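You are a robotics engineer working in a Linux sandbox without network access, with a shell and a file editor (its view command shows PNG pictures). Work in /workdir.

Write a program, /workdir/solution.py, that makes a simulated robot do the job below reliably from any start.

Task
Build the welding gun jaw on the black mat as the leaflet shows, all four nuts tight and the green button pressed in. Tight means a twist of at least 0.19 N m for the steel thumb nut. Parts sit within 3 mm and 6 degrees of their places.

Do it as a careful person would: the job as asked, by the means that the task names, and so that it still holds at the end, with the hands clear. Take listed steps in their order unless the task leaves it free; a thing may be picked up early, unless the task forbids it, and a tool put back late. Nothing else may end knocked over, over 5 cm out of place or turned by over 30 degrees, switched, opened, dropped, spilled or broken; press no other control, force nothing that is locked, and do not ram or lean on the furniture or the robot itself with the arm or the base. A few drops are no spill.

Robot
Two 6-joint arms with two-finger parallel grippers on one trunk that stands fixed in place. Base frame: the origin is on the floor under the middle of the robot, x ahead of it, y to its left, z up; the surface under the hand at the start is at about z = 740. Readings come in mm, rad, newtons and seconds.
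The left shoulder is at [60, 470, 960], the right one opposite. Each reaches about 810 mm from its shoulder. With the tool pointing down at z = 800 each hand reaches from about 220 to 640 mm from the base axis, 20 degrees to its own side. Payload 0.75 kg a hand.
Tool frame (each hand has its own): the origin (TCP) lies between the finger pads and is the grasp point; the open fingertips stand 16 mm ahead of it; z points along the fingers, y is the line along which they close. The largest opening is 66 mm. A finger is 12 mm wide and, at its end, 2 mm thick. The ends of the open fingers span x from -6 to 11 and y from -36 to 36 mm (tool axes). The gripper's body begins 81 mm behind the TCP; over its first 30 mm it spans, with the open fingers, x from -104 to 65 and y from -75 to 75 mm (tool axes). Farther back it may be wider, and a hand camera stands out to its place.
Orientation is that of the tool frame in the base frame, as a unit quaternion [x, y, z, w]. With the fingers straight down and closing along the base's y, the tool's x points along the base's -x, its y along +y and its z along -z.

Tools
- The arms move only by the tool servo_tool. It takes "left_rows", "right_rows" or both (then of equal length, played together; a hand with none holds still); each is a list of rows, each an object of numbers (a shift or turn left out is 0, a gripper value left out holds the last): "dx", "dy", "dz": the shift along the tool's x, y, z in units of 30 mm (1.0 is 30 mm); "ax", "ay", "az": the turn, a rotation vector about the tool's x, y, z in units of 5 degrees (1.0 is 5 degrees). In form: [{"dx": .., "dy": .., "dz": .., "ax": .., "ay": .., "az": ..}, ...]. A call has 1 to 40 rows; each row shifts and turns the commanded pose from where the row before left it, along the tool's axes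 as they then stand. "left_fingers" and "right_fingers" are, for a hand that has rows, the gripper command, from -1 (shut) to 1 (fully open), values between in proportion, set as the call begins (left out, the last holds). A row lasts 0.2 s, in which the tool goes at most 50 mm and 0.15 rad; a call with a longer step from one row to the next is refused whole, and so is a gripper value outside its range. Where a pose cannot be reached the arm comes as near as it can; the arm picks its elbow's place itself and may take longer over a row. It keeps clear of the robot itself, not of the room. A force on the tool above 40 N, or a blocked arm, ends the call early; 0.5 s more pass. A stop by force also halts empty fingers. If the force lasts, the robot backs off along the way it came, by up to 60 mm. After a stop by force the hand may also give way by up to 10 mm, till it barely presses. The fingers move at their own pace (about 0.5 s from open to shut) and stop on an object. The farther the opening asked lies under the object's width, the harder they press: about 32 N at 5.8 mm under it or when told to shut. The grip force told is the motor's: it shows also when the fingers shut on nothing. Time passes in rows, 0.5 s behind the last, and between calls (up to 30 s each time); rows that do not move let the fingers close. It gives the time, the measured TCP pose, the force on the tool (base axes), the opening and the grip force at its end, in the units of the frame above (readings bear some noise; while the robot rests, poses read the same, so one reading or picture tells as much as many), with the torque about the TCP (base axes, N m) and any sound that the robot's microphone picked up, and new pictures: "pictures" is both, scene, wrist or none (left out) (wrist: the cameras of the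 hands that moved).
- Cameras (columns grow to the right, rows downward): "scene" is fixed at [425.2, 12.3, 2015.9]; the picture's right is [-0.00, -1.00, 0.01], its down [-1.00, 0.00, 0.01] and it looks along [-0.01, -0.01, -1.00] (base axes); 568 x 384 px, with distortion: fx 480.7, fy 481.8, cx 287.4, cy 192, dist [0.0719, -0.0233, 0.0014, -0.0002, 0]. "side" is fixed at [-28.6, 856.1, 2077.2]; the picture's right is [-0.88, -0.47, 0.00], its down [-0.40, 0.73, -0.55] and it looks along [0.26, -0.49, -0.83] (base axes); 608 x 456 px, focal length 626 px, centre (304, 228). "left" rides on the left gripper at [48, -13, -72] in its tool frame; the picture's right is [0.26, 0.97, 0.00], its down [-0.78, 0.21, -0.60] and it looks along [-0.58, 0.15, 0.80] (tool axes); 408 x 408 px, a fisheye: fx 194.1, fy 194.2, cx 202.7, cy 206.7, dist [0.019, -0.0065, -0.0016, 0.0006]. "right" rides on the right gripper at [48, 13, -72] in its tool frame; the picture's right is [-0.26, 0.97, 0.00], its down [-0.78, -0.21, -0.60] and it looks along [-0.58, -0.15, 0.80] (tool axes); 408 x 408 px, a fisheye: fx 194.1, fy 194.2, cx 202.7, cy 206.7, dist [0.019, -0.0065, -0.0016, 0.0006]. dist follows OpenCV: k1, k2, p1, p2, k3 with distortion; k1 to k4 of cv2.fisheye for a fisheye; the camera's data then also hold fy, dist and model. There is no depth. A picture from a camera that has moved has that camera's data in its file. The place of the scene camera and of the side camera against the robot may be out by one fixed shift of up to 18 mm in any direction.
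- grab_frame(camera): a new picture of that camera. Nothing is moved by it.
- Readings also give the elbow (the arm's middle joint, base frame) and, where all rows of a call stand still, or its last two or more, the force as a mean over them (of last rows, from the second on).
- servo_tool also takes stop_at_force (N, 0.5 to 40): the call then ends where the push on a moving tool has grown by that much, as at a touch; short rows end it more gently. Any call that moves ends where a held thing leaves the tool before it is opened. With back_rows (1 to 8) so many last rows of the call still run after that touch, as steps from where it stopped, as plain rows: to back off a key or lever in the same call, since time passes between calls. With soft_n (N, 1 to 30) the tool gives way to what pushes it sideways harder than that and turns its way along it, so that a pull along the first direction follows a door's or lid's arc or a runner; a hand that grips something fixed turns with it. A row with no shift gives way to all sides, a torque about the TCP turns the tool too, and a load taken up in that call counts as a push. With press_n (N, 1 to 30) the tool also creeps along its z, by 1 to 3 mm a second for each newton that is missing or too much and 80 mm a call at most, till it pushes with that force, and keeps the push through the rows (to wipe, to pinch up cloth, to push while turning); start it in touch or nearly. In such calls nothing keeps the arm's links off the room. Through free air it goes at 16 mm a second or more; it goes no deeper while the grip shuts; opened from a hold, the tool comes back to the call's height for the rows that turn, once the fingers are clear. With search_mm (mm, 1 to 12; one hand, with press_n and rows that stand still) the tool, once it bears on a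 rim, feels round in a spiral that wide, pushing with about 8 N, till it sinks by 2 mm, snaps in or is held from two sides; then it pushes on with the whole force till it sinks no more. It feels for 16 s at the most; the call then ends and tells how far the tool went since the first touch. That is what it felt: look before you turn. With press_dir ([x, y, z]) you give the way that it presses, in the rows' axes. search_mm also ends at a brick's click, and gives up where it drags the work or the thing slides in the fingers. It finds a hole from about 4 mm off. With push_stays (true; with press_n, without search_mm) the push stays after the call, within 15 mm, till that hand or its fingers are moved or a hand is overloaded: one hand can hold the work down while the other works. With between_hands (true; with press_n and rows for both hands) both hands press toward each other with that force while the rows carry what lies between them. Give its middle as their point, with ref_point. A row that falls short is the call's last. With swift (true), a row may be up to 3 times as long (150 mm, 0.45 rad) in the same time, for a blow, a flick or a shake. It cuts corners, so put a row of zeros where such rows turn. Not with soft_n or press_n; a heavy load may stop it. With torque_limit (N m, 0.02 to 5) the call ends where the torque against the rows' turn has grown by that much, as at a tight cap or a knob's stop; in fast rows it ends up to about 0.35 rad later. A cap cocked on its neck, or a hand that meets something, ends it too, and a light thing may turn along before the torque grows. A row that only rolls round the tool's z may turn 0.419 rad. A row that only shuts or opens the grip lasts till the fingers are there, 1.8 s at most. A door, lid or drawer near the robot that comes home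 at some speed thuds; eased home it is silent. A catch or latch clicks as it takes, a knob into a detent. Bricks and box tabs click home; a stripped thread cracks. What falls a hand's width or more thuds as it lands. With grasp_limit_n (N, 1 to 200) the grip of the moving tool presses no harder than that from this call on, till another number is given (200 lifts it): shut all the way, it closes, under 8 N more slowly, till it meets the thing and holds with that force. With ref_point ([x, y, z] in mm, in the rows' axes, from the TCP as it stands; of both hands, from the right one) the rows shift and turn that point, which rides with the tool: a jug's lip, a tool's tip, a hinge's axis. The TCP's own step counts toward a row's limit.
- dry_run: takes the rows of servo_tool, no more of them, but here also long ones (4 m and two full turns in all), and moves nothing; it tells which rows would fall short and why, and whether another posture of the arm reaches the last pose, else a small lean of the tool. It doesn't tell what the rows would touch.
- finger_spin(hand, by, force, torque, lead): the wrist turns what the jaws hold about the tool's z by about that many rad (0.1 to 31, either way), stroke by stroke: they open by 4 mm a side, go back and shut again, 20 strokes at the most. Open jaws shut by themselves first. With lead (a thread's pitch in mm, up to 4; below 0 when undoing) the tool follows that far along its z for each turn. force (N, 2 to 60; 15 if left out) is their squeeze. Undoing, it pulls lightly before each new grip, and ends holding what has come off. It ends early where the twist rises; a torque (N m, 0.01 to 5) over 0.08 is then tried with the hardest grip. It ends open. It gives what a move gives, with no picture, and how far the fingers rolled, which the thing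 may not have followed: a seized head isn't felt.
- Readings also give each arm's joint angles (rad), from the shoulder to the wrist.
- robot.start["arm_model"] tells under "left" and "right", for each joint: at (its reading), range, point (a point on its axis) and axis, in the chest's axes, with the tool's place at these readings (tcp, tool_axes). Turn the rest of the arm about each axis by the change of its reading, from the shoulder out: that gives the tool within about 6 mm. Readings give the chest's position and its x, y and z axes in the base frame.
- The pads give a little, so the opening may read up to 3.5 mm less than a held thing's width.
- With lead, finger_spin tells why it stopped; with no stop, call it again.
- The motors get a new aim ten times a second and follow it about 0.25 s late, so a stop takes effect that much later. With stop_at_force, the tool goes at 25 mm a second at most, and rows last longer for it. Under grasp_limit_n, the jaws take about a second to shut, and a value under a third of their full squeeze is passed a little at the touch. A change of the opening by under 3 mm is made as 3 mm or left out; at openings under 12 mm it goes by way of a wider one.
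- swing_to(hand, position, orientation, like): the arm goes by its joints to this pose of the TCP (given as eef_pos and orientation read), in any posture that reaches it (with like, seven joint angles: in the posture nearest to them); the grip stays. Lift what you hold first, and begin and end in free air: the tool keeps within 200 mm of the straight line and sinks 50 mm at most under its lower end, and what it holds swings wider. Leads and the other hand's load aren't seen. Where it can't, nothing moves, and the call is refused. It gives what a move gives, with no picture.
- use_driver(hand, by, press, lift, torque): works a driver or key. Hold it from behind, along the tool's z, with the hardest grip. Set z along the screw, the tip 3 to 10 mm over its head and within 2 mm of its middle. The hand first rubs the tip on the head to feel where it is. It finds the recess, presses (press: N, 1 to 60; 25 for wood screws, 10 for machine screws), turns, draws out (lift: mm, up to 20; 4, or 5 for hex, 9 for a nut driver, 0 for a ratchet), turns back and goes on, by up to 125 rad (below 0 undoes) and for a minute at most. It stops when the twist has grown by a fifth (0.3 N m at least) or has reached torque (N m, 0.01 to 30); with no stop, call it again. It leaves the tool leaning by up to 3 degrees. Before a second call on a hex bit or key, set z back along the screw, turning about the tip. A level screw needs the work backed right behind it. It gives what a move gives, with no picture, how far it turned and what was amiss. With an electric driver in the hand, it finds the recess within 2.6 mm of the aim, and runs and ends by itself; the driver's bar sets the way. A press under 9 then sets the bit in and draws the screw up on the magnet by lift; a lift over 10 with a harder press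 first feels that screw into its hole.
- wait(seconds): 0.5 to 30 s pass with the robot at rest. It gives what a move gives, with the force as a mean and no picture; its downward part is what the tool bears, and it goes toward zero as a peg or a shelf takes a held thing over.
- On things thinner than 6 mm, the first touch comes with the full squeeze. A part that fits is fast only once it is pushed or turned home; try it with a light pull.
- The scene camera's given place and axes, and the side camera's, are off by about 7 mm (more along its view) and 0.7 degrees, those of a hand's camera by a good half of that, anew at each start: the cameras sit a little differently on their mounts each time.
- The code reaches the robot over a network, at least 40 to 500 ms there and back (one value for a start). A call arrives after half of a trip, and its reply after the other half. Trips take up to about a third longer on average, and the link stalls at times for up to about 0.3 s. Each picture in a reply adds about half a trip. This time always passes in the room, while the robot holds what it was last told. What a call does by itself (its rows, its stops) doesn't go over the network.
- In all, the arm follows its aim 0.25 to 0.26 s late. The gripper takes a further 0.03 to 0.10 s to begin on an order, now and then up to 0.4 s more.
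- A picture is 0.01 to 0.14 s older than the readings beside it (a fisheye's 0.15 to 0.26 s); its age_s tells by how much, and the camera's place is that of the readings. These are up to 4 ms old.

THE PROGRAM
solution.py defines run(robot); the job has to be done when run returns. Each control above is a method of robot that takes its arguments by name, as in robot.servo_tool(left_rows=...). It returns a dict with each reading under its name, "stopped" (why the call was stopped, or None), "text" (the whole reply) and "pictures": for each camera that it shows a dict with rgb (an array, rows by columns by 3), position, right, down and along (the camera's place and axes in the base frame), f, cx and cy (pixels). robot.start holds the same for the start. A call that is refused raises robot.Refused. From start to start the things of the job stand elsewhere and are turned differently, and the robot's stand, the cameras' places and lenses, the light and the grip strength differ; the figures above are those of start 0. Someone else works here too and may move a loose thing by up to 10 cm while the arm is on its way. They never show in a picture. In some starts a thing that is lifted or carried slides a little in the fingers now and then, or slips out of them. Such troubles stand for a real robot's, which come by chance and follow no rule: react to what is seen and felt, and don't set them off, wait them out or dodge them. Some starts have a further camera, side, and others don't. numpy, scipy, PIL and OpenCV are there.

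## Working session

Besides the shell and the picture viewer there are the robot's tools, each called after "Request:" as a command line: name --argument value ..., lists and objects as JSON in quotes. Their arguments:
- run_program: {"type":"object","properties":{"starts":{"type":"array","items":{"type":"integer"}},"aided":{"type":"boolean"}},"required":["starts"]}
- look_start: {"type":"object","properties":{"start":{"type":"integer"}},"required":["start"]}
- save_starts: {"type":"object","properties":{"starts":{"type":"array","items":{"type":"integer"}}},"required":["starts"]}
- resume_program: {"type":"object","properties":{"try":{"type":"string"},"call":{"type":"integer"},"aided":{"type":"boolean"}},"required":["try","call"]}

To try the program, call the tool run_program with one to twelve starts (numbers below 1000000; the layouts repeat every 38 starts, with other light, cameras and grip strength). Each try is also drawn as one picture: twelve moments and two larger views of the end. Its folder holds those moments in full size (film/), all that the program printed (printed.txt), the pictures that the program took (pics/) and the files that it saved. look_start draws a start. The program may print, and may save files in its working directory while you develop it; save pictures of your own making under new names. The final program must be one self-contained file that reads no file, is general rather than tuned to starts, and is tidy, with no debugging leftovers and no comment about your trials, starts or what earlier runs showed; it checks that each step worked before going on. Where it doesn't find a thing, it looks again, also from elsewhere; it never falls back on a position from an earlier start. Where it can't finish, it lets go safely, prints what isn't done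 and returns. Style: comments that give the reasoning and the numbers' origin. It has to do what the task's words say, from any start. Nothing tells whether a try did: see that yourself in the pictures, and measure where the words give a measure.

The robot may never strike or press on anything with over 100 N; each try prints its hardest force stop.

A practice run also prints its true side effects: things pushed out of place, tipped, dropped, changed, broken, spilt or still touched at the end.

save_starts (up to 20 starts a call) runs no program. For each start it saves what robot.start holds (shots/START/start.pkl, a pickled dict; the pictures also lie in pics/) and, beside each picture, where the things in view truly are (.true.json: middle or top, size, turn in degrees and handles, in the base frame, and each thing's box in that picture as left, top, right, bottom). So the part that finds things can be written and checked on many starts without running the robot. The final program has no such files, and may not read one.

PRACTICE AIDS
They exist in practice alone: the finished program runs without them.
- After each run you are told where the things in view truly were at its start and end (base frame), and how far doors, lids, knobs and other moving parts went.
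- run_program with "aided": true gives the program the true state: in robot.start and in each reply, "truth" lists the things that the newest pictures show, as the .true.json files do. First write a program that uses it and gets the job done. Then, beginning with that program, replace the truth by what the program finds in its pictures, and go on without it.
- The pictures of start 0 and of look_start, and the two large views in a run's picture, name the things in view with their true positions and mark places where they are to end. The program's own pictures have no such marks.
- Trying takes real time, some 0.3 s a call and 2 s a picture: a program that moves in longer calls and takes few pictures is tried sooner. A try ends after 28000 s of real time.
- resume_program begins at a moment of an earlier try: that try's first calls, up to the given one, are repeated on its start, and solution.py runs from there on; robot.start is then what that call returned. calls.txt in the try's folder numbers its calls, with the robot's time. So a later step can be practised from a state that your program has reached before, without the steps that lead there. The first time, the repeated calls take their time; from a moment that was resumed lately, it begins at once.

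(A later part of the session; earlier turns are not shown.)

View /workdir/v/m0.png

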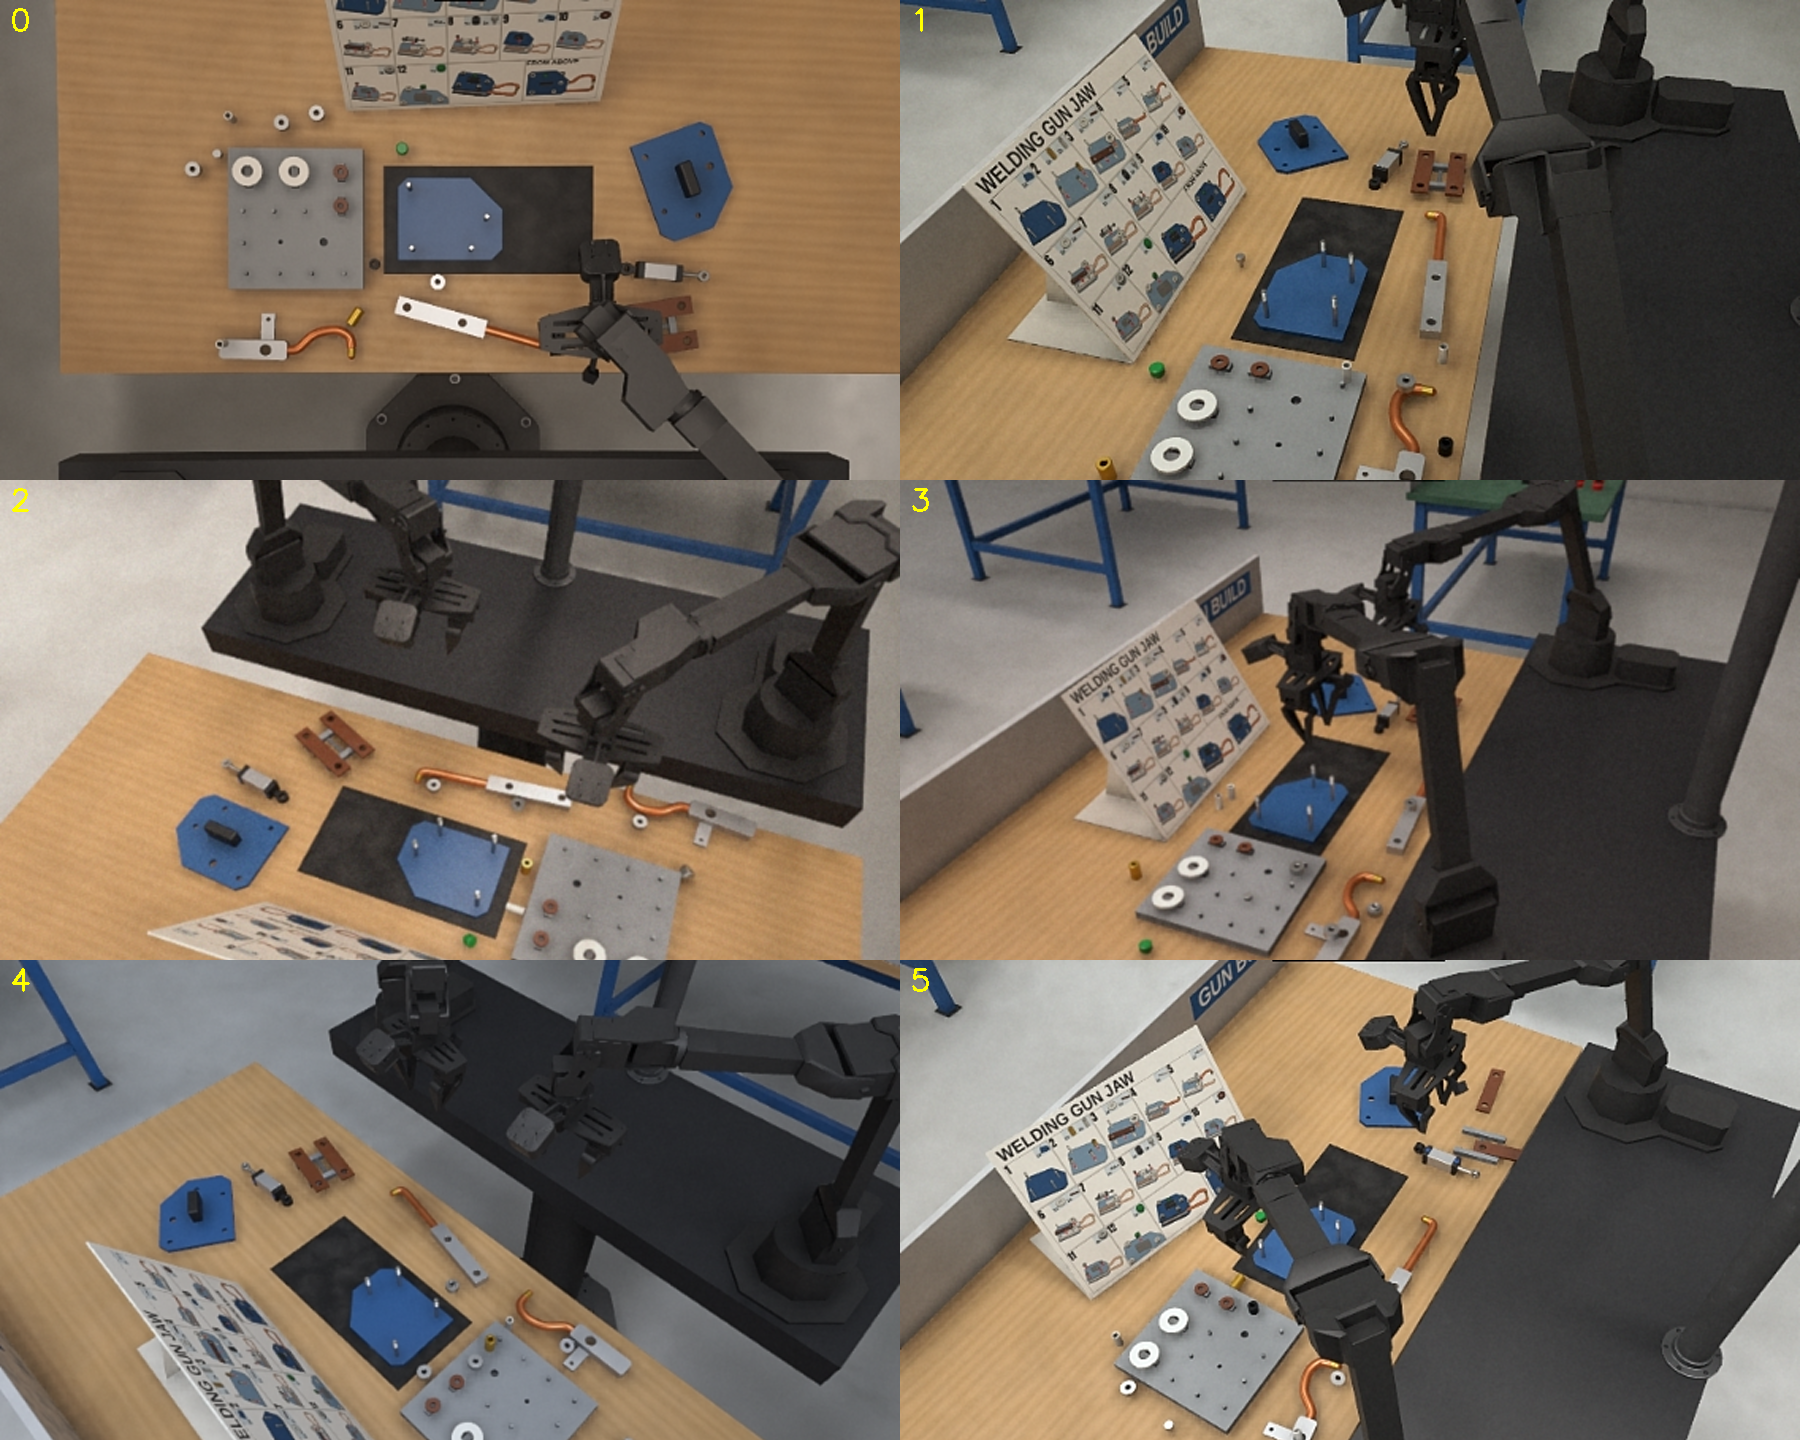

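View /workdir/v/m6.png

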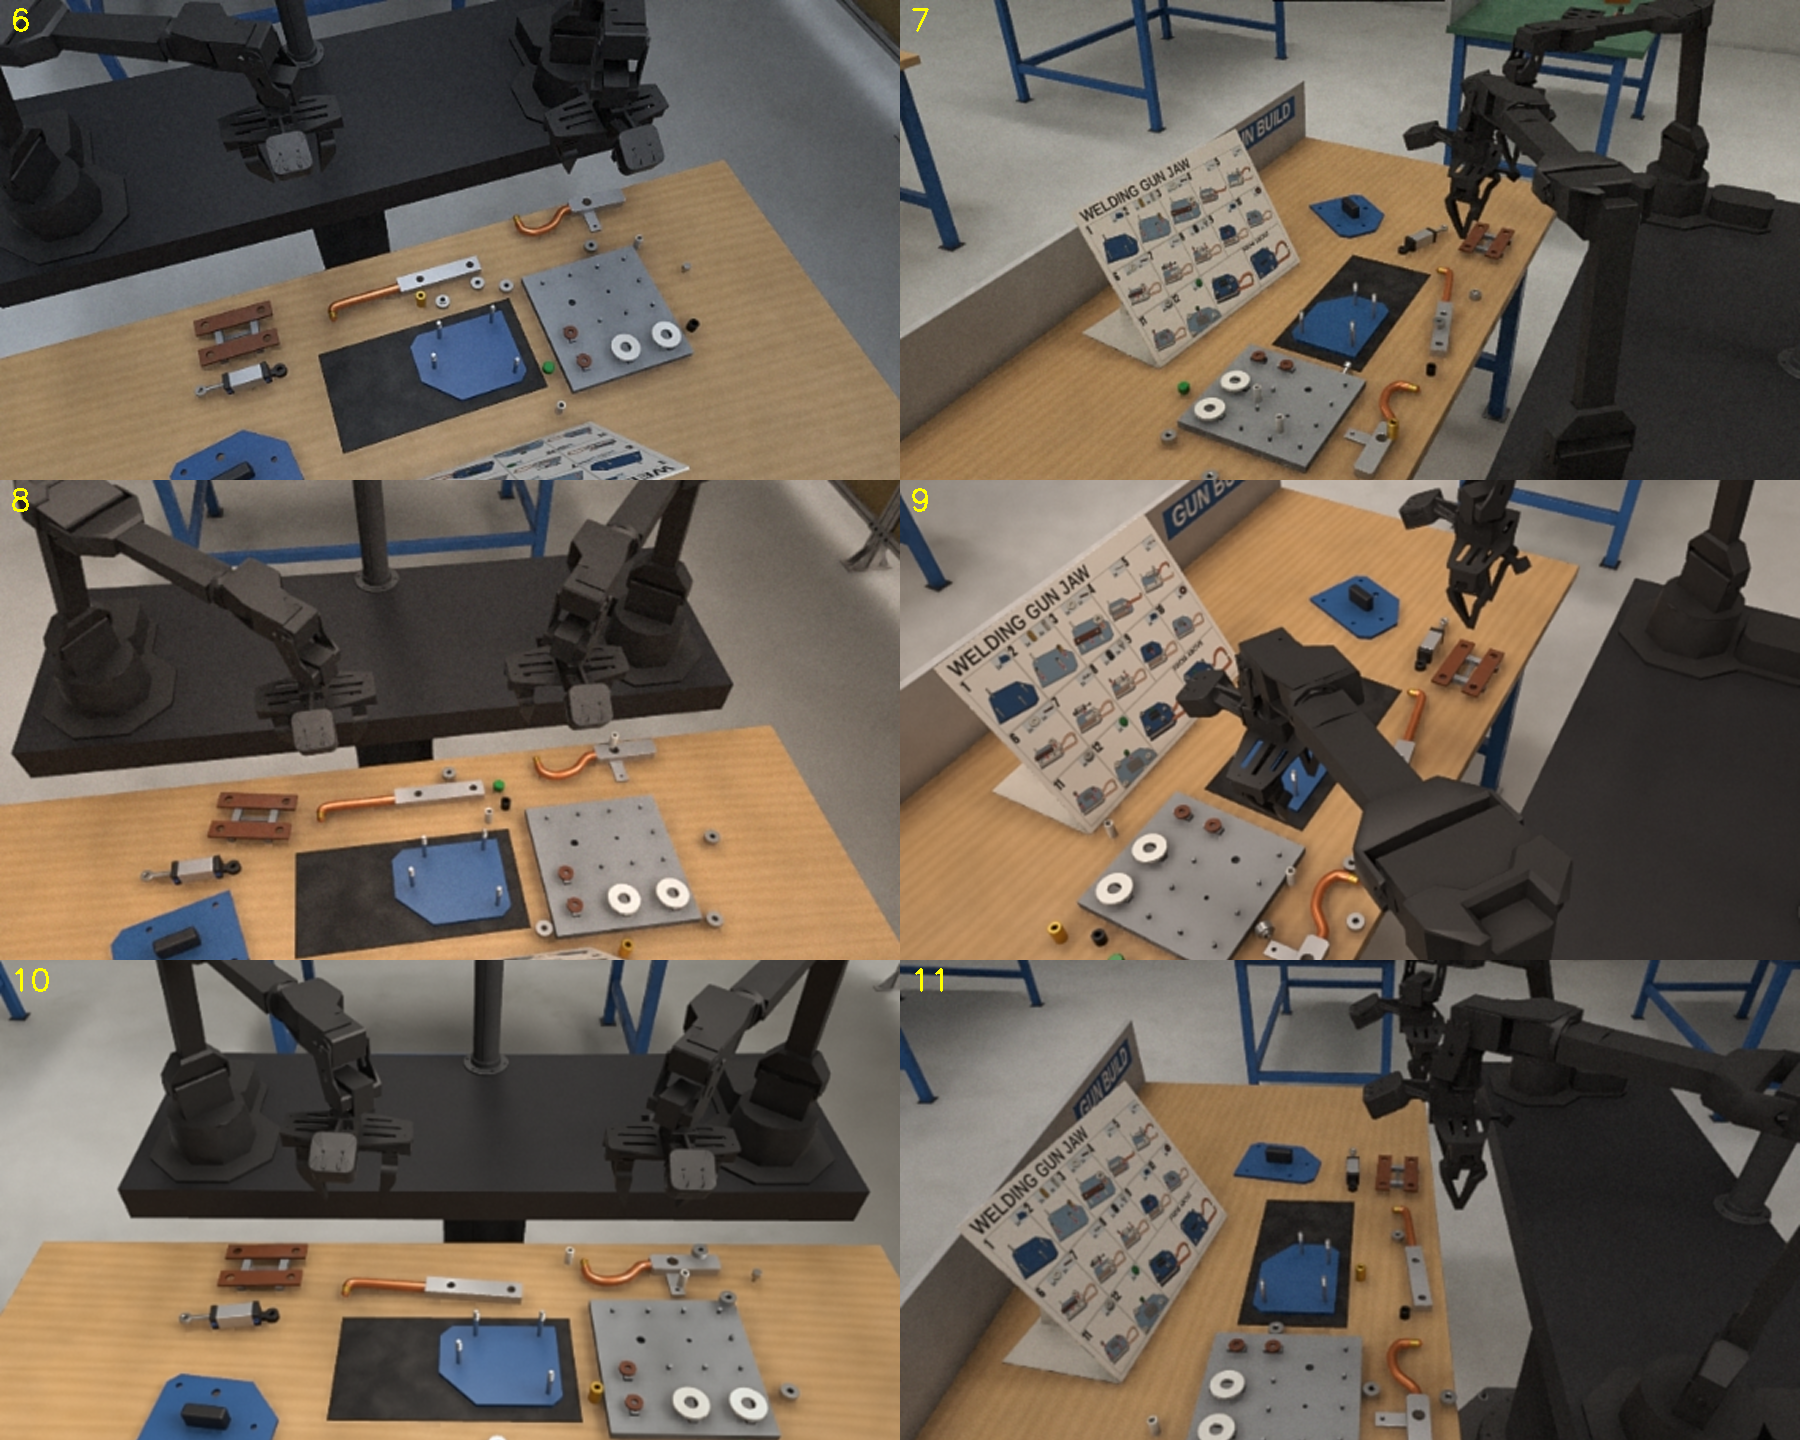

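```bash
cd /workdir; cat > tab.py <<'E'
import json,glob,collections,pickle,numpy as np
def truth(s):
    T={}
    for f in glob.glob(f'shots/{s}/pics/*.true.json'):
        for t in json.load(open(f))['things']:
            T[(t['name'],tuple(t['centre']))]=t
    return list(T.values())
if __name__=='__main__':
    D=collections.defaultdict(list)
    for s in range(38):
        for t in truth(s): D[t['name']].append((s,t))
    for n,l in D.items():
        print('==',n,len(l),l[0][1]['size'], set(k for _,t in l for k in t))
        print('; '.join(f"{s}:{t['centre'][0]:.0f},{t['centre'][1]:.0f},{t['centre'][2]:.0f} y{t['yaw']:.0f}"+(f" T{t['tilt']}" if t['tilt'] else '') for s,t in l))
E
python3 tab.py
```

```text
== brown insulating strip 76 [130.0, 30.0, 6.0] {'centre', 'yaw', 'foot_top_z', 'box', 'size', 'tilt', 'name'}
0:347,-335,755 y-81; 0:405,-326,755 y-81; 1:294,-340,755 y-86; 1:352,-336,755 y-86; 2:264,-267,755 y-116; 2:317,-293,755 y-116; 3:302,-309,755 y-90; 3:360,-309,755 y-90; 4:385,-355,755 y-102; 4:442,-368,755 y-102; 5:223,-327,744 y16 T3; 5:322,-475,743 y-81; 6:307,-250,755 y-90; 6:365,-250,755 y-90; 7:368,-297,755 y-90; 7:426,-297,755 y-90; 8:262,-240,755 y-100; 8:320,-251,755 y-100; 9:351,-326,755 y-91; 9:409,-327,755 y-91; 10:239,-368,755 y-89; 10:297,-367,755 y-89; 11:348,-219,755 y-93; 11:406,-221,755 y-93; 12:343,-239,755 y-90; 12:401,-239,755 y-90; 13:305,-235,755 y-104; 13:362,-249,755 y-104; 14:326,-291,755 y-62; 14:377,-264,755 y-62; 15:315,-299,755 y-87; 15:373,-295,755 y-87; 16:319,-252,755 y-97; 16:377,-260,755 y-97; 17:305,-205,755 y-77; 17:361,-192,755 y-77; 18:247,-265,755 y-78; 18:304,-253,755 y-78; 19:352,-234,755 y-82; 19:410,-226,755 y-82; 20:226,-273,755 y-106; 20:282,-289,755 y-106; 21:299,-341,755 y-86; 21:357,-336,755 y-86; 22:286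,-233,755 y-80; 22:343,-224,755 y-80; 23:299,-389,755 y-93; 23:357,-392,755 y-93; 24:311,-372,755 y-88; 24:369,-370,755 y-88; 25:255,-205,755 y-105; 25:311,-220,755 y-105; 26:244,-259,755 y-85; 26:302,-254,755 y-85; 27:297,-289,755 y-100; 27:354,-300,755 y-100; 28:281,-325,755 y-70; 28:335,-305,755 y-70; 29:392,-427,755 y-106; 29:448,-444,755 y-106; 30:258,-408,755 y-86; 30:316,-403,755 y-86; 31:353,-421,755 y-99; 31:410,-430,755 y-99; 32:330,-285,755 y-88; 32:388,-283,755 y-88; 33:252,-284,755 y-87; 33:309,-281,755 y-87; 34:353,-397,755 y-88; 34:411,-395,755 y-88; 35:252,-300,755 y-89; 35:310,-300,755 y-89; 36:265,-454,755 y-90; 36:323,-453,755 y-90; 37:258,-247,755 y-69; 37:312,-226,755 y-69
== white insulating sleeve 76 [13.0, 13.0, 30.0] {'centre', 'yaw', 'foot_top_z', 'box', 'size', 'tilt', 'name'}
0:719,367,755 y10; 0:351,378,773 y22; 1:248,92,755 y-121; 1:362,170,773 y4; 2:610,284,755 y117; 2:488,135,746 y0 T90; 3:595,163,755 y-15; 3:589,129,755 y-30; 4:429,173,755 y-57; 4:641,417,755 y100; 5:267,387,756 y122 T27; 5:624,387,755 y-79; 6:639,220,755 y105; 6:387,485,755 y-54; 7:578,377,773 y71; 7:511,423,773 y-95; 8:345,139,755 y-148; 8:225,384,773 y-166; 9:712,254,755 y72; 9:433,203,755 y156; 10:245,130,755 y-31; 10:299,302,761 y-109; 11:719,424,755 y65; 11:578,493,755 y125; 12:554,586,755 y26; 12:688,512,755 y-16; 13:563,269,758 y174; 13:490,284,748 y-178 T84; 14:267,248,755 y-144; 14:650,205,755 y24; 15:543,254,773 y-103; 15:631,235,755 y130; 16:441,552,755 y-33; 16:622,483,755 y129; 17:265,347,755 y109; 17:297,317,746 y-43 T90; 18:566,224,773 y73; 18:428,370,773 y14; 19:507,280,746 y69 T90; 19:317,424,755 y128; 20:279,286,755 y-119; 20:299,436,755 y-7; 21:344,474,755 y-16; 21:406,189,746 y59 T90; 22:551,487,755 y9; 22:578,417,755 y-69; 23:589,432,755 y21; 23:456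,142,755 y67; 24:301,266,773 y158; 24:484,271,773 y-157; 25:484,547,755 y-59; 25:562,101,755 y-31; 26:329,349,755 y100; 26:206,314,755 y110; 27:312,296,746 y175 T90; 27:651,471,755 y71; 28:599,435,755 y-60; 28:333,192,746 y46 T90; 29:481,167,773 y149; 29:329,4,755 y42; 30:393,368,755 y25; 30:349,248,773 y-135; 31:571,348,755 y79; 31:518,211,773 y20; 32:479,369,773 y164; 32:533,316,773 y30; 33:252,286,763 y107 T69; 33:389,425,755 y-16; 34:718,320,755 y125; 34:432,262,755 y14; 35:567,118,755 y-73; 35:211,181,755 y81; 36:379,210,773 y-113; 36:233,150,746 y130 T90; 37:471,269,758 y132; 37:344,194,755 y-149
== white thrust washer 76 [48.0, 48.0, 6.0] {'centre', 'yaw', 'foot_top_z', 'box', 'size', 'tilt', 'name'}
0:630,337,769 y-90; 0:630,262,769 y-90; 1:530,337,769 y-90; 1:530,262,769 y-90; 2:530,337,769 y-90; 2:530,262,769 y-90; 3:531,423,769 y-89; 3:532,348,769 y-89; 4:630,337,769 y-90; 4:630,262,769 y-90; 5:559,393,769 y-92; 5:556,318,769 y-92; 6:580,437,769 y-90; 6:580,362,769 y-90; 7:630,437,769 y-90; 7:630,362,769 y-90; 8:530,387,769 y-90; 8:530,312,769 y-90; 9:630,337,769 y-90; 9:630,262,769 y-90; 10:530,337,769 y-90; 10:530,262,769 y-90; 11:630,437,769 y-90; 11:630,362,769 y-90; 12:616,504,769 y-91; 12:615,429,769 y-91; 13:580,487,769 y-90; 13:580,412,769 y-90; 14:580,437,769 y-90; 14:580,362,769 y-90; 15:580,437,769 y-90; 15:580,362,769 y-90; 16:530,487,769 y-90; 16:530,412,769 y-90; 17:580,437,769 y-90; 17:580,362,769 y-90; 18:530,387,769 y-90; 18:530,312,769 y-90; 19:630,487,769 y-90; 19:630,412,769 y-90; 20:480,387,769 y-90; 20:480,312,769 y-90; 21:580,387,769 y-90; 21:580,312,769 y-90; 22:530,437,769 y-90; 22:530,362,769 y-90; 23:580,337,769 y-90; 23:580,262,769 y-90; 24:584,326,769 y-90; 24:583,251,769 y-90; 25:531,432,769 y-90; 25:531,357,769 y-90; 26:530,437,769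 y-90; 26:530,362,769 y-90; 27:580,437,769 y-90; 27:580,362,769 y-90; 28:530,387,769 y-90; 28:530,312,769 y-90; 29:630,287,769 y-90; 29:630,212,769 y-90; 30:530,287,769 y-90; 30:530,212,769 y-90; 31:630,287,769 y-90; 31:630,212,769 y-90; 32:580,387,769 y-90; 32:580,312,769 y-90; 33:563,328,769 y-94; 33:558,253,769 y-94; 34:630,337,769 y-90; 34:630,262,769 y-90; 35:530,437,769 y-90; 35:530,362,769 y-90; 36:536,305,769 y-89; 36:537,230,769 y-89; 37:530,487,769 y-90; 37:530,412,769 y-90
== brown insulating washer 76 [24.0, 24.0, 5.0] {'centre', 'yaw', 'foot_top_z', 'box', 'size', 'tilt', 'name'}
0:630,187,768 y-90; 0:575,187,768 y-90; 1:530,187,768 y-90; 1:475,187,768 y-90; 2:530,187,768 y-90; 2:475,187,768 y-90; 3:534,273,768 y-89; 3:479,272,768 y-89; 4:630,187,768 y-90; 4:575,187,768 y-90; 5:554,243,768 y-92; 5:499,245,768 y-92; 6:580,287,768 y-90; 6:525,287,768 y-90; 7:630,287,768 y-90; 7:575,287,768 y-90; 8:530,237,768 y-90; 8:475,237,768 y-90; 9:630,187,768 y-90; 9:575,187,768 y-90; 10:530,187,768 y-90; 10:475,187,768 y-90; 11:630,287,768 y-90; 11:575,287,768 y-90; 12:614,354,768 y-91; 12:559,355,768 y-91; 13:580,337,768 y-90; 13:525,337,768 y-90; 14:580,287,768 y-90; 14:525,287,768 y-90; 15:580,287,768 y-90; 15:525,287,768 y-90; 16:530,337,768 y-90; 16:475,337,768 y-90; 17:580,287,768 y-90; 17:525,287,768 y-90; 18:530,237,768 y-90; 18:475,237,768 y-90; 19:630,337,768 y-90; 19:575,337,768 y-90; 20:480,237,768 y-90; 20:425,237,768 y-90; 21:580,237,768 y-90; 21:525,237,768 y-90; 22:530,287,768 y-90; 22:475,287,768 y-90; 23:580,187,768 y-90; 23:525,187,768 y-90; 24:583,176,768 y-90; 24:528,176,768 y-90; 25:531,282,768 y-90; 25:476,282,768 y-90; 26:530,287,768 y-90; 26:475,287,768 y-90; 27:580,287,768 y-90; 27:525,287,768 y-90; 28:530,237,768 y-90; 28:475,237,768 y-90; 29:630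,137,768 y-90; 29:575,137,768 y-90; 30:530,137,768 y-90; 30:475,137,768 y-90; 31:630,137,768 y-90; 31:575,137,768 y-90; 32:580,237,768 y-90; 32:525,237,768 y-90; 33:554,178,768 y-94; 33:499,182,768 y-94; 34:630,187,768 y-90; 34:575,187,768 y-90; 35:530,287,768 y-90; 35:475,287,768 y-90; 36:537,155,768 y-89; 36:482,155,768 y-89; 37:530,337,768 y-90; 37:475,337,768 y-90
== straight copper arm 38 [290.0, 45.0, 22.0] {'centre', 'yaw', 'foot_top_z', 'box', 'size', 'tilt', 'name'}
0:383,-45,749 y-106; 1:293,-88,749 y-85; 2:285,26,749 y-85; 3:265,18,749 y-87; 4:373,-66,749 y-102; 5:273,36,749 y-90; 6:343,45,749 y-90; 7:403,-19,749 y-75; 8:292,-5,749 y-90; 9:406,-99,749 y-79; 10:317,-96,749 y-95; 11:359,35,749 y-86; 12:366,80,749 y-86; 13:346,79,749 y-91; 14:343,45,749 y-90; 15:384,40,749 y-95; 16:278,28,749 y-92; 17:339,61,749 y-110; 18:281,1,749 y-78; 19:428,59,749 y-86; 20:258,-46,749 y-90; 21:382,-54,749 y-85; 22:285,40,749 y-90; 23:276,-53,749 y-91; 24:325,-95,749 y-84; 25:293,45,749 y-90; 26:326,22,749 y-92; 27:370,5,749 y-100; 28:243,-60,749 y79; 29:411,-148,749 y-76; 30:257,-122,749 y-84; 31:375,-167,749 y-80; 32:334,15,749 y-84; 33:260,-50,749 y-95; 34:392,-55,749 y-90; 35:325,46,749 y-89; 36:350,-161,749 y-90; 37:257,106,749 y-92
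== brass pivot bush 38 [18.0, 18.0, 30.0] {'centre', 'yaw', 'foot_top_z', 'box', 'size', 'tilt', 'name'}
0:394,166,749 y56 T90; 1:602,365,755 y129; 2:415,131,755 y-30; 3:626,379,755 y-23; 4:488,180,773 y-20; 5:516,193,749 y0 T90; 6:375,67,755 y-80; 7:348,357,773 y-156; 8:601,296,755 y29; 9:660,418,755 y16; 10:507,140,755 y-38; 11:447,101,755 y156; 12:394,541,749 y91 T90; 13:622,110,755 y-115; 14:476,237,756 y149 T47; 15:484,254,773 y-174; 16:397,350,773 y-55; 17:481,356,773 y-38; 18:225,310,755 y-159; 19:384,265,749 y-149 T90; 20:204,187,755 y-133; 21:520,452,755 y-61; 22:337,172,749 y-91 T90; 23:345,131,755 y121; 24:663,187,755 y8; 25:484,228,751 y179 T82; 26:434,242,755 y-102; 27:285,323,749 y-50 T90; 28:428,474,755 y-135; 29:682,344,755 y-85; 30:584,-53,755 y-87; 31:355,-79,773 y20; 32:499,184,750 y154 T84; 33:277,388,755 y55; 34:389,203,755 y61; 35:313,391,761 y-139; 36:217,231,755 y-17; 37:298,384,755 y129
== hooked copper arm 38 [226.0, 76.0, 23.0] {'centre', 'yaw', 'foot_top_z', 'box', 'size', 'tilt', 'name'}
0:361,273,749 y-92; 1:280,257,749 y-90; 2:229,360,749 y-96; 3:274,341,749 y-92; 4:380,257,749 y-90; 5:291,353,749 y-83; 6:292,394,749 y-94; 7:384,329,749 y-89; 8:257,348,749 y-90; 9:372,266,749 y-87; 10:280,257,749 y-90; 11:380,357,749 y-90; 12:365,428,749 y-91; 13:330,407,749 y-90; 14:330,357,749 y-90; 15:328,382,749 y-88; 16:276,400,749 y-91; 17:330,357,749 y-90; 18:280,307,749 y-90; 19:363,392,749 y-90; 20:230,307,749 y-90; 21:311,353,749 y-91; 22:263,359,749 y-90; 23:311,227,749 y78; 24:327,254,749 y-84; 25:265,377,749 y-89; 26:280,357,749 y-90; 27:330,357,749 y-90; 28:274,262,749 y-88; 29:355,288,749 y-83; 30:269,200,749 y-84; 31:371,184,749 y-89; 32:314,304,749 y-88; 33:266,244,749 y-95; 34:357,259,749 y-91; 35:280,357,749 y-90; 36:269,178,749 y-90; 37:280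,407,749 y-90
== small air cylinder 38 [145.0, 28.0, 28.0] {'centre', 'yaw', 'foot_top_z', 'box', 'size', 'tilt', 'name'}
0:467,-346,754 y-96; 1:416,-351,754 y-103; 2:414,-380,754 y-101; 3:417,-260,754 y-91; 4:525,-400,754 y-87; 5:314,-239,754 y-179 T90; 6:425,-257,754 y-90; 7:526,-245,754 y-115; 8:383,-336,754 y-88; 9:466,-363,754 y-87; 10:373,-398,754 y-83; 11:473,-237,754 y-88; 12:472,-210,754 y-93; 13:441,-224,754 y-96; 14:478,-230,754 y107; 15:482,-262,754 y-53; 16:587,-68,754 y94; 17:462,-227,754 y-90; 18:370,-325,754 y84; 19:488,-206,754 y91; 20:410,-259,754 y-172; 21:434,-335,754 y-104; 22:427,-303,754 y-87; 23:422,-396,754 y-89; 24:468,-405,754 y-59; 25:386,-299,754 y-80; 26:380,-246,754 y-89; 27:421,-280,754 y-98; 28:430,-302,754 y-88; 29:517,-437,754 y-86; 30:402,-385,754 y-90; 31:481,-427,754 y-89; 32:452,-300,754 y105; 33:372,-338,754 y-91; 34:372,-243,754 y-170; 35:410,-246,754 y-108; 36:402,-454,754 y-78; 37:569,-88,754 y-115
== steel link pin 38 [14.0, 14.0, 23.0] {'centre', 'yaw', 'foot_top_z', 'box', 'size', 'tilt', 'name'}
0:660,388,751 y123; 1:584,-32,751 y41; 2:611,215,751 y47; 3:419,371,757 y-89; 4:461,441,751 y115; 5:453,470,751 y-172; 6:465,542,751 y25; 7:489,229,747 y173 T68; 8:646,417,751 y-162; 9:461,408,751 y-67; 10:284,420,751 y101; 11:508,539,751 y18; 12:675,290,751 y-65; 13:340,259,751 y-38; 14:557,548,751 y-94; 15:545,545,751 y78; 16:440,604,751 y-129; 17:430,540,751 y-65; 18:294,516,751 y-165; 19:631,284,751 y-7; 20:612,260,751 y177; 21:636,94,751 y-7; 22:579,212,751 y0; 23:476,414,751 y-17; 24:487,422,751 y89; 25:459,504,751 y73; 26:585,126,751 y154; 27:505,531,751 y19; 28:246,437,751 y-56; 29:437,64,751 y33; 30:357,380,751 y-56; 31:400,20,751 y132; 32:450,472,751 y142; 33:625,72,751 y160; 34:340,27,751 y-107; 35:598,343,751 y-105; 36:573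,67,751 y137; 37:283,546,751 y-143
== black spacer 38 [18.0, 18.0, 18.0] {'centre', 'yaw', 'foot_top_z', 'box', 'size', 'tilt', 'name'}
0:481,134,749 y95; 1:222,237,749 y93; 2:582,328,749 y58; 3:420,537,749 y-102; 4:702,241,749 y159; 5:454,231,767 y160; 6:571,499,749 y36; 7:354,168,749 y114; 8:320,173,749 y72; 9:611,397,749 y-130; 10:594,166,749 y43; 11:371,190,749 y-67; 12:516,554,749 y27; 13:642,337,749 y-29; 14:408,519,749 y2; 15:439,488,749 y52; 16:227,423,749 y45; 17:488,543,749 y-47; 18:297,464,749 y-31; 19:438,188,749 y89 T90; 20:441,443,749 y-78; 21:464,243,767 y-76; 22:609,486,749 y-144; 23:647,363,749 y168; 24:341,41,749 y-83 T90; 25:341,176,749 y-54; 26:386,269,767 y-122; 27:362,219,749 y-172; 28:436,261,767 y174; 29:686,107,749 y-93; 30:352,309,767 y-135; 31:366,103,749 y91; 32:309,244,749 y68; 33:426,436,749 y-29; 34:440,104,749 y-41; 35:444,496,749 y-87; 36:423,131,767 y38; 37:370,552,749 y-134 T90
== blue handle plate 38 [173.0, 136.0, 40.0] {'centre', 'yaw', 'foot_top_z', 'box', 'size', 'tilt', 'name'}
0:617,-384,760 y-160; 1:604,-393,760 y-52; 2:535,-373,760 y-95; 3:558,-304,760 y-54; 4:662,-441,760 y-122; 5:496,-358,760 y-63; 6:580,-290,760 y101; 7:720,-283,760 y143; 8:510,-342,760 y-74; 9:639,-414,760 y157; 10:549,-383,760 y83; 11:631,-266,760 y171; 12:602,-180,760 y-171; 13:593,-254,760 y-41; 14:740,-291,760 y-100; 15:644,-349,760 y100; 16:561,-270,760 y-119; 17:649,-326,760 y115; 18:551,-367,760 y-140; 19:688,-269,760 y-28; 20:504,-394,760 y-17; 21:589,-365,760 y-48; 22:558,-302,760 y11; 23:572,-391,760 y-119; 24:635,-394,760 y11; 25:526,-319,760 y82; 26:492,-295,760 y91; 27:560,-268,760 y173; 28:569,-343,760 y-56; 29:672,-474,760 y82; 30:559,-453,760 y-15; 31:606,-446,760 y-178; 32:603,-347,760 y-16; 33:525,-449,760 y-141; 34:574,-323,760 y180; 35:551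,-266,760 y-87; 36:541,-463,760 y-83; 37:495,-287,760 y-152
== green trigger button 38 [20.0, 20.0, 19.0] {'centre', 'yaw', 'foot_top_z', 'box', 'size', 'tilt', 'name'}
0:671,88,749 y108; 1:614,205,749 y109; 2:563,82,749 y14 T58; 3:515,510,749 y59; 4:700,325,749 y-87; 5:559,51,749 y125; 6:567,231,749 y88; 7:710,397,749 y-130; 8:283,168,749 y112; 9:566,415,749 y-150; 10:589,318,749 y168; 11:713,485,749 y93; 12:722,358,749 y-36; 13:260,167,749 y71; 14:296,135,749 y-89; 15:335,221,749 y-90; 16:390,273,752 y-32 T155; 17:550,240,749 y-46; 18:599,185,749 y89; 19:332,115,749 y117; 20:395,486,749 y76; 21:631,382,749 y100; 22:620,379,749 y151; 23:678,248,749 y-63; 24:678,356,749 y-139; 25:347,519,749 y18; 26:590,455,749 y-132; 27:424,232,749 y53; 28:621,385,749 y144; 29:678,-100,749 y174; 30:585,45,749 y-178; 31:519,341,749 y14; 32:545,444,749 y-69; 33:356,400,749 y2; 34:659,72,749 y-76; 35:217,364,749 y-76; 36:212,-29,749 y-121; 37:594,396,749 y-111
```

```bash
cd /workdir; cat > solution.py <<'E'
import numpy as np, pickle
from scipy.spatial.transform import Rotation as Rot
DOWN=np.array([[-1,0,0],[0,1,0],[0,0,-1.]])
def rows_to(p0,R0,p1,R1,step=45,astep=0.14):
    rv=Rot.from_matrix(R0.T@R1).as_rotvec()
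    n=int(max(1,np.ceil(np.linalg.norm(p1-p0)/step),np.ceil(np.linalg.norm(rv)/astep)))
    rows=[];R=R0
    for i in range(n):
        d=R.T@(p1-p0)/n/30; a=np.degrees(rv/n)/5
        rows.append(dict(dx=d[0],dy=d[1],dz=d[2],ax=a[0],ay=a[1],az=a[2]))
        R=R@Rot.from_rotvec(rv/n).as_matrix()
    return rows
def run(robot):
    st=robot.start
    print([a for a in dir(robot) if not a.startswith('_')])
    P={h:(np.array(st[h+'_eef_pos']),Rot.from_quat(st[h+'_orientation']).as_matrix()) for h in('left','right')}
    log=[]
    def go(h,p,R,pic='wrist'):
        p=np.array(p,float)
        rows=rows_to(*P[h],p,R)
        print('DRY',robot.dry_run(**{h+'_rows':rows})['text'])
        r=robot.servo_tool(**{h+'_rows':rows+[{}]*3},pictures=pic)
        P[h]=(p,R)
        q=Rot.from_quat(r[h+'_orientation']).as_matrix()
        print('GO',h,p,'err',np.round(np.array(r[h+'_eef_pos'])-p,1),np.round(np.degrees(Rot.from_matrix(q@R.T).as_rotvec()),2),r['stopped'],r['time'])
        log.append(r)
        return r
    tilt=lambda d,yaw=0:Rot.from_euler('z',yaw,degrees=True).as_matrix()@Rot.from_euler('y',-d,degrees=True).as_matrix()@DOWN
    r=go('right',[560,-150,1000],tilt(30)); print(r['text'])
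    r=go('right',[680,-170,960],tilt(30))
    r=go('right',[680,-90,960],tilt(30))
    r=go('right',[640,-90,880],tilt(30))
    r=go('right',[640,-170,880],tilt(30))
    r=go('right',[640,-170,830],tilt(30))
    r=go('right',[640,-90,830],tilt(30))
    r=go('right',[400,-400,980],tilt(0))
    r=go('left',[560,200,1000],tilt(30))
    for p in ([680,130,960],[680,40,960],[650,40,880],[650,130,880],[650,130,830],[650,40,830]):
        go('left',p,tilt(30))
    go('left',[500,200,950],tilt(0))
    pickle.dump(log,open('log.pkl','wb'))
E
```

```text
(no output)
```

Request:
run_program --starts '[0]' --aided true

```text
start 0: the program ran to its end; ended at 44 s after 32 calls; force stops 0; side effects: none; picture: runs/003_start0/film.png
truly, at the start (base frame, mm): brown insulating strip middle [347.0, -335.0, 755.0], turned -81.0 degrees; white insulating sleeve middle [719.0, 367.0, 755.0], turned 10.0 degrees; white thrust washer middle [630.0, 337.0, 769.0], turned -90.0 degrees; brown insulating washer middle [630.0, 187.0, 768.0], turned -90.0 degrees; brown insulating strip middle [405.0, -326.0, 755.0], turned -81.0 degrees; white insulating sleeve middle [351.0, 378.0, 773.0], turned 22.0 degrees; white thrust washer middle [630.0, 262.0, 769.0], turned -90.0 degrees; brown insulating washer middle [575.0, 187.0, 768.0], turned -90.0 degrees; straight copper arm middle [383.0, -45.0, 749.0], turned -106.0 degrees; brass pivot bush middle [394.0, 166.0, 749.0], turned 56.0 degrees; hooked copper arm middle [361.0, 273.0, 749.0], turned -92.0 degrees; small air cylinder middle [467.0, -346.0, 754.0], turned -96.0 degrees; steel link pin middle [660.0, 388.0, 751.0], turned 123.0 degrees; black spacer middle [481.0, 134.0, 749.0], turned 95.0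 degrees; blue handle plate middle [617.0, -384.0, 760.0], turned -160.0 degrees; green trigger button middle [671.0, 88.0, 749.0], turned 108.0 degrees
truly, at the end (base frame, mm): brown insulating strip middle [347.0, -335.0, 755.0], turned -81.0 degrees; white insulating sleeve middle [719.0, 367.0, 755.0], turned 10.0 degrees; white thrust washer middle [630.0, 337.0, 769.0], turned -90.0 degrees; brown insulating washer middle [630.0, 187.0, 768.0], turned -90.0 degrees; brown insulating strip middle [405.0, -326.0, 755.0], turned -81.0 degrees; white insulating sleeve middle [351.0, 378.0, 773.0], turned 22.0 degrees; white thrust washer middle [630.0, 262.0, 769.0], turned -90.0 degrees; brown insulating washer middle [575.0, 187.0, 768.0], turned -90.0 degrees; straight copper arm middle [383.0, -45.0, 749.0], turned -106.0 degrees; brass pivot bush middle [394.0, 166.0, 749.0], turned 56.0 degrees; hooked copper arm middle [361.0, 273.0, 749.0], turned -92.0 degrees; small air cylinder middle [467.0, -346.0, 754.0], turned -96.0 degrees; steel link pin middle [660.0, 388.0, 751.0], turned 123.0 degrees; black spacer middle [481.0, 134.0, 749.0], turned 95.0 degrees; blue handle plate middle [617.0, -384.0, 760.0], turned -160.0 degrees; green trigger button middle [671.0, 88.0, 749.0], turned 108.0 degrees
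osition: [0.0, -0.1, 959.9]
chest axes: [[1.0, 0.0, 0.0], [0.0, 1.0, 0.0], [0.0, 0.0, 1.0]]
DRY right hand would fall short: row 3 (row 3: the arm is stretched; short by 32.0 mm and 0.0 rad; no clear posture reaches the last pose from here; it does with the tool turned by [0.314, -0.367, 0.192] rad about the base axes)
GO right [ 680. -170.  960.] err [-31.8   5.9  14.8] [ 0.36 -0.02 -0.02] None 5.1
DRY right hand would fall short: row 1, 2 (row 1: the arm is stretched; short by 39.0 mm and 0.0 rad; no clear posture reaches the last pose from here; it does with the tool turned by [0.314, -0.367, 0.192] rad about the base axes)
GO right [680. -90. 960.] err [-31.7 -74.1  14.6] [ 0.39  0.09 -0.13] None 6.8
DRY every row is in reach
GO right [640. -90. 880.] err [-33.4 -77.3  -9.3] [-0.89  1.87 -0.24] None 9.7
DRY every row is in reach
GO right [ 640. -170.  880.] err [-35.1 -74.4  -7.1] [-0.44  1.76 -0.12] None 12.2
DRY every row is in reach
GO right [ 640. -170.  830.] err [-30.5 -72.1  16.1] [ 0.61 -0.27 -0.07] None 14.7
DRY every row is in reach
GO right [640. -90. 830.] err [-32.  -76.4  11.5] [ 0.36  0.09 -0.02] None 17.2
DRY every row is in reach
GO right [ 400. -400.  980.] err [-29.5 -74.    3.7] [ 0.69  0.46 -0.11] None 21.4
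DRY every row is in reach
GO left [ 560.  200. 1000.] err [-1.   1.  -3.8] [ 0.83  0.34 -0.01] None 25.9
DRY left hand would fall short: row 3, 4 (row 3: the arm is stretched; short by 12.0 mm and 0.0 rad; no clear posture reaches the last pose from here; it does with the tool turned by [-0.314, -0.367, -0.192] rad about the base axes)
GO left [680. 130. 960.] err [-40.8  23.4  11.2] [ 0.97  0.34 -0.09] None 28.1
DRY left hand would fall short: row 1, 2 (row 1: the arm is stretched; short by 44.0 mm and 0.0 rad; no clear posture reaches the last pose from here; it does with the tool turned by [-0.314, -0.367, -0.192] rad about the base axes)
GO left [680.  40. 960.] err [-40.6 113.4  10.7] [ 1.    0.34 -0.21] None 29.8
DRY every row is in reach
GO left [650.  40. 880.] err [-42.7 118.5 -13.1] [2.25 2.21 0.01] None 32.6
DRY every row is in reach
GO left [650. 130. 880.] err [-43.3 115.9  -9.3] [ 1.92  2.09 -0.08] None 35.0
DRY every row is in reach
GO left [650. 130. 830.] err [-39.1 115.9  16.7] [ 0.75 -0.13 -0.15] None 37.7
DRY every row is in reach
GO left [650.  40. 830.] err [-41.2 119.5   8.9] [ 0.97  0.34 -0.09] None 40.2
DRY every row is in reach
GO left [500. 200. 950.] err [-37.4 114.   -0.5] [1.37 1.03 0.  ] None 43.6
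```

```bash
cd /workdir; ls -R runs/003_start0 | head -80; head -c 2500 runs/003_start0/printed.txt; cat runs/003_start0/calls.txt | head -20
```

```text
runs/003_start0:
calls.txt
film
film.png
log.pkl
pics
printed.txt
solution.py

runs/003_start0/film:
00_0s.png
01_5s.png
02_10s.png
03_10s.png
04_15s.png
05_21s.png
06_26s.png
07_33s.png
08_38s.png
09_38s.png
10_44s.png
11_44s.png

runs/003_start0/pics:
000_left.json
000_left.png
000_right.json
000_right.png
000_scene.json
000_scene.png
000_side.json
000_side.png
002_right.json
002_right.png
004_right.json
004_right.png
007_right.json
007_right.png
009_right.json
009_right.png
012_right.json
012_right.png
014_right.json
014_right.png
017_right.json
017_right.png
019_right.json
019_right.png
022_left.json
022_left.png
025_left.json
025_left.png
027_left.json
027_left.png
029_left.json
029_left.png
032_left.json
032_left.png
034_left.json
034_left.png
037_left.json
037_left.png
039_left.json
039_left.png
['Refused', 'start']
DRY every row is in reach
GO right [ 560. -150. 1000.] err [-4.5 -2.1  3.2] [0.   0.45 0.  ] None 2.8
time: 2.8
left_eef_pos: [347.9, 691.6, 1021.3]
left_orientation: [0.0, 1.0, -0.011, -0.015]
left_force: [0.2, 1.0, -0.3]
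left_mean force: [0.35, 0.41, 0.13]
left_wrist_torque: [-0.02, 0.07, -0.02]
left_width: 66.1
left_grip_force: 0.0
left_joint angles: [-0.656, 0.045, 0.0, 1.646, -0.002, 1.489, -0.656]
left_elbow: [118.1, 513.8, 1256.9]
right_eef_pos: [555.5, -152.1, 1003.2]
right_orientation: [0.0, 0.967, 0.0, 0.255]
right_force: [-6.1, -5.5, -0.8]
right_mean force: [-5.72, -4.79, -1.47]
right_wrist_torque: [-0.06, 0.11, -0.03]
right_width: 66.1
right_grip_force: 0.0
right_joint angles: [0.675, 0.557, 0.0, 1.037, -0.34, 1.157, 0.749]
right_elbow: [223.1, -339.0, 1183.1]
right joints allow a turn about the tool's z of: [2.269, -3.665]
chest position: [0.0, -0.1, 959.9]
chest axes: [[1.0, 0.0, 0.0], [0.0, 1.0, 0.0], [0.0, 0.0, 1.0]]
DRY right hand would fall short: row 3 (row 3: the arm is stretched; short by 32.0 mm and 0.0 rad; no clear posture reaches the last pose from here; it does with the tool turned by [0.314, -0.367, 0.192] rad about the base axes)
GO right [ 680. -170.  960.] err [-31.8   5.9  14.8] [ 0.36 -0.02 -0.02] None 5.1
DRY right hand would fall short: row 1, 2 (row 1: the arm is stretched; short by 39.0 mm and 0.0 rad; no clear posture reaches the last pose from here; it does with the tool turned by [0.314, -0.367, 0.192] rad about the base axes)
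GO right [680. -90. 960.] err [-31.7 -74.1  14.6] [ 0.39  0.09 -0.13] None 6.8
DRY every row is in reach
GO right [640. -90. 880.] err [-33.4 -77.3  -9.3] [-0.89  1.87 -0.24] None 9.7
DRY every row is in reach
GO right [ 640. -170.  880.] err [-35.1 -74.4  -7.1] [-0.44  1.76 -0.12] None 12.2
DRY every row is in reach
GO right [ 640. -170.  830.] err [-30.5 -72.1  16.1] [ 0.61 -0.27 -0.07] None 14.7
DRY every row is in reach
GO right [640. -90. 830.] err [-32.  -76.4  11.5] [ 0.36  0.09 -0.02] None 17.2
DRY every row is in reach
GO right [ 400. -400.  980.] err [-29.5 -74.    3.7] [ 0.69  0.46 -0.11] None 21.4
DRY every row is in reach
GO left [ 560.  200. 1000.] err [-1.   1.  -3.8] [ 0.83  0.34 -0.01] None 25.9
DRY left hand would fall short: row 3, 4 (row 3: the arm is stretched; short by 12.0 mm and 0.0 rad; no clear posture reaches the last pose from here; it does with the tool turned by [-0.314, -0.367, -0.192] rad about the base axes)
GO left [680. 130. 960.] err [-40.1 0.2 s dry_run
2 2.8 s servo_tool
3 3.4 s dry_run
4 5.1 s servo_tool
5 5.7 s dry_run
6 6.8 s servo_tool
7 7.4 s dry_run
8 9.7 s servo_tool
9 10.2 s dry_run
10 12.2 s servo_tool
11 12.7 s dry_run
12 14.7 s servo_tool
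13 15.3 s dry_run
14 17.2 s servo_tool
15 17.9 s dry_run
16 21.4 s servo_tool
17 22.0 s dry_run
18 25.9 s servo_tool
19 26.5 s dry_run
20 28.1 s servo_tool
```

```bash
cd /workdir; cat > vis.py <<'E'
import numpy as np, cv2, json
def load(path):
    c=json.load(open(path[:-4]+'.json')); c['rgb']=cv2.imread(path)[...,::-1].copy(); return c
def proj(c,P):
    R=np.array([c['right'],c['down'],c['along']]); q=(np.asarray(P,float)-c['position'])@R.T
    fx=c['f'];fy=c.get('fy',fx);d=c.get('dist')
    if c.get('model')=='fisheye':
        r=np.hypot(q[...,0],q[...,1])+1e-9; t=np.arctan2(r,q[...,2]); t2=t*t
        s=t*(1+t2*(d[0]+t2*(d[1]+t2*(d[2]+t2*d[3]))))/r
        x,y=q[...,0]*s,q[...,1]*s
    else:
        x,y=q[...,0]/q[...,2],q[...,1]/q[...,2]
        if d is not None:
            r2=x*x+y*y;k=1+r2*(d[0]+r2*(d[1]+r2*d[4]))
            x,y=x*k+2*d[2]*x*y+d[3]*(r2+2*x*x),y*k+d[2]*(r2+2*y*y)+2*d[3]*x*y
    return np.stack([fx*x+c['cx'],fy*y+c['cy']],-1)
def plane(c,o,u,v,w,h,res):
    a,b=np.meshgrid(np.arange(0,w,res),np.arange(0,h,res))
    P=np.array(o)+a[...,None]*np.array(u)+b[...,None]*np.array(v)
    m=proj(c,P).astype(np.float32)
    return cv2.remap(c['rgb'],m[...,0],m[...,1],cv2.INTER_CUBIC)
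def save(n,im): cv2.imwrite(f'v/{n}.png',np.ascontiguousarray(im[...,::-1]))
def mont(ims,cols):
    h=max(i.shape[0] for i in ims);w=max(i.shape[1] for i in ims)
    rows=-(-len(ims)//cols);M=np.zeros((rows*h,cols*w,3),np.uint8)
    for k,i in enumerate(ims): M[k//cols*h:k//cols*h+i.shape[0],k%cols*w:k%cols*w+i.shape[1]]=i
    return M
E
python3 -c "
from vis import *
import glob
fs=sorted(glob.glob('runs/003_start0/pics/0*_[lr]*.png'))[2:]
save('a',mont([load(f)['rgb'][::-1,::-1] for f in fs],4))
"
```

```text
(no output)
```

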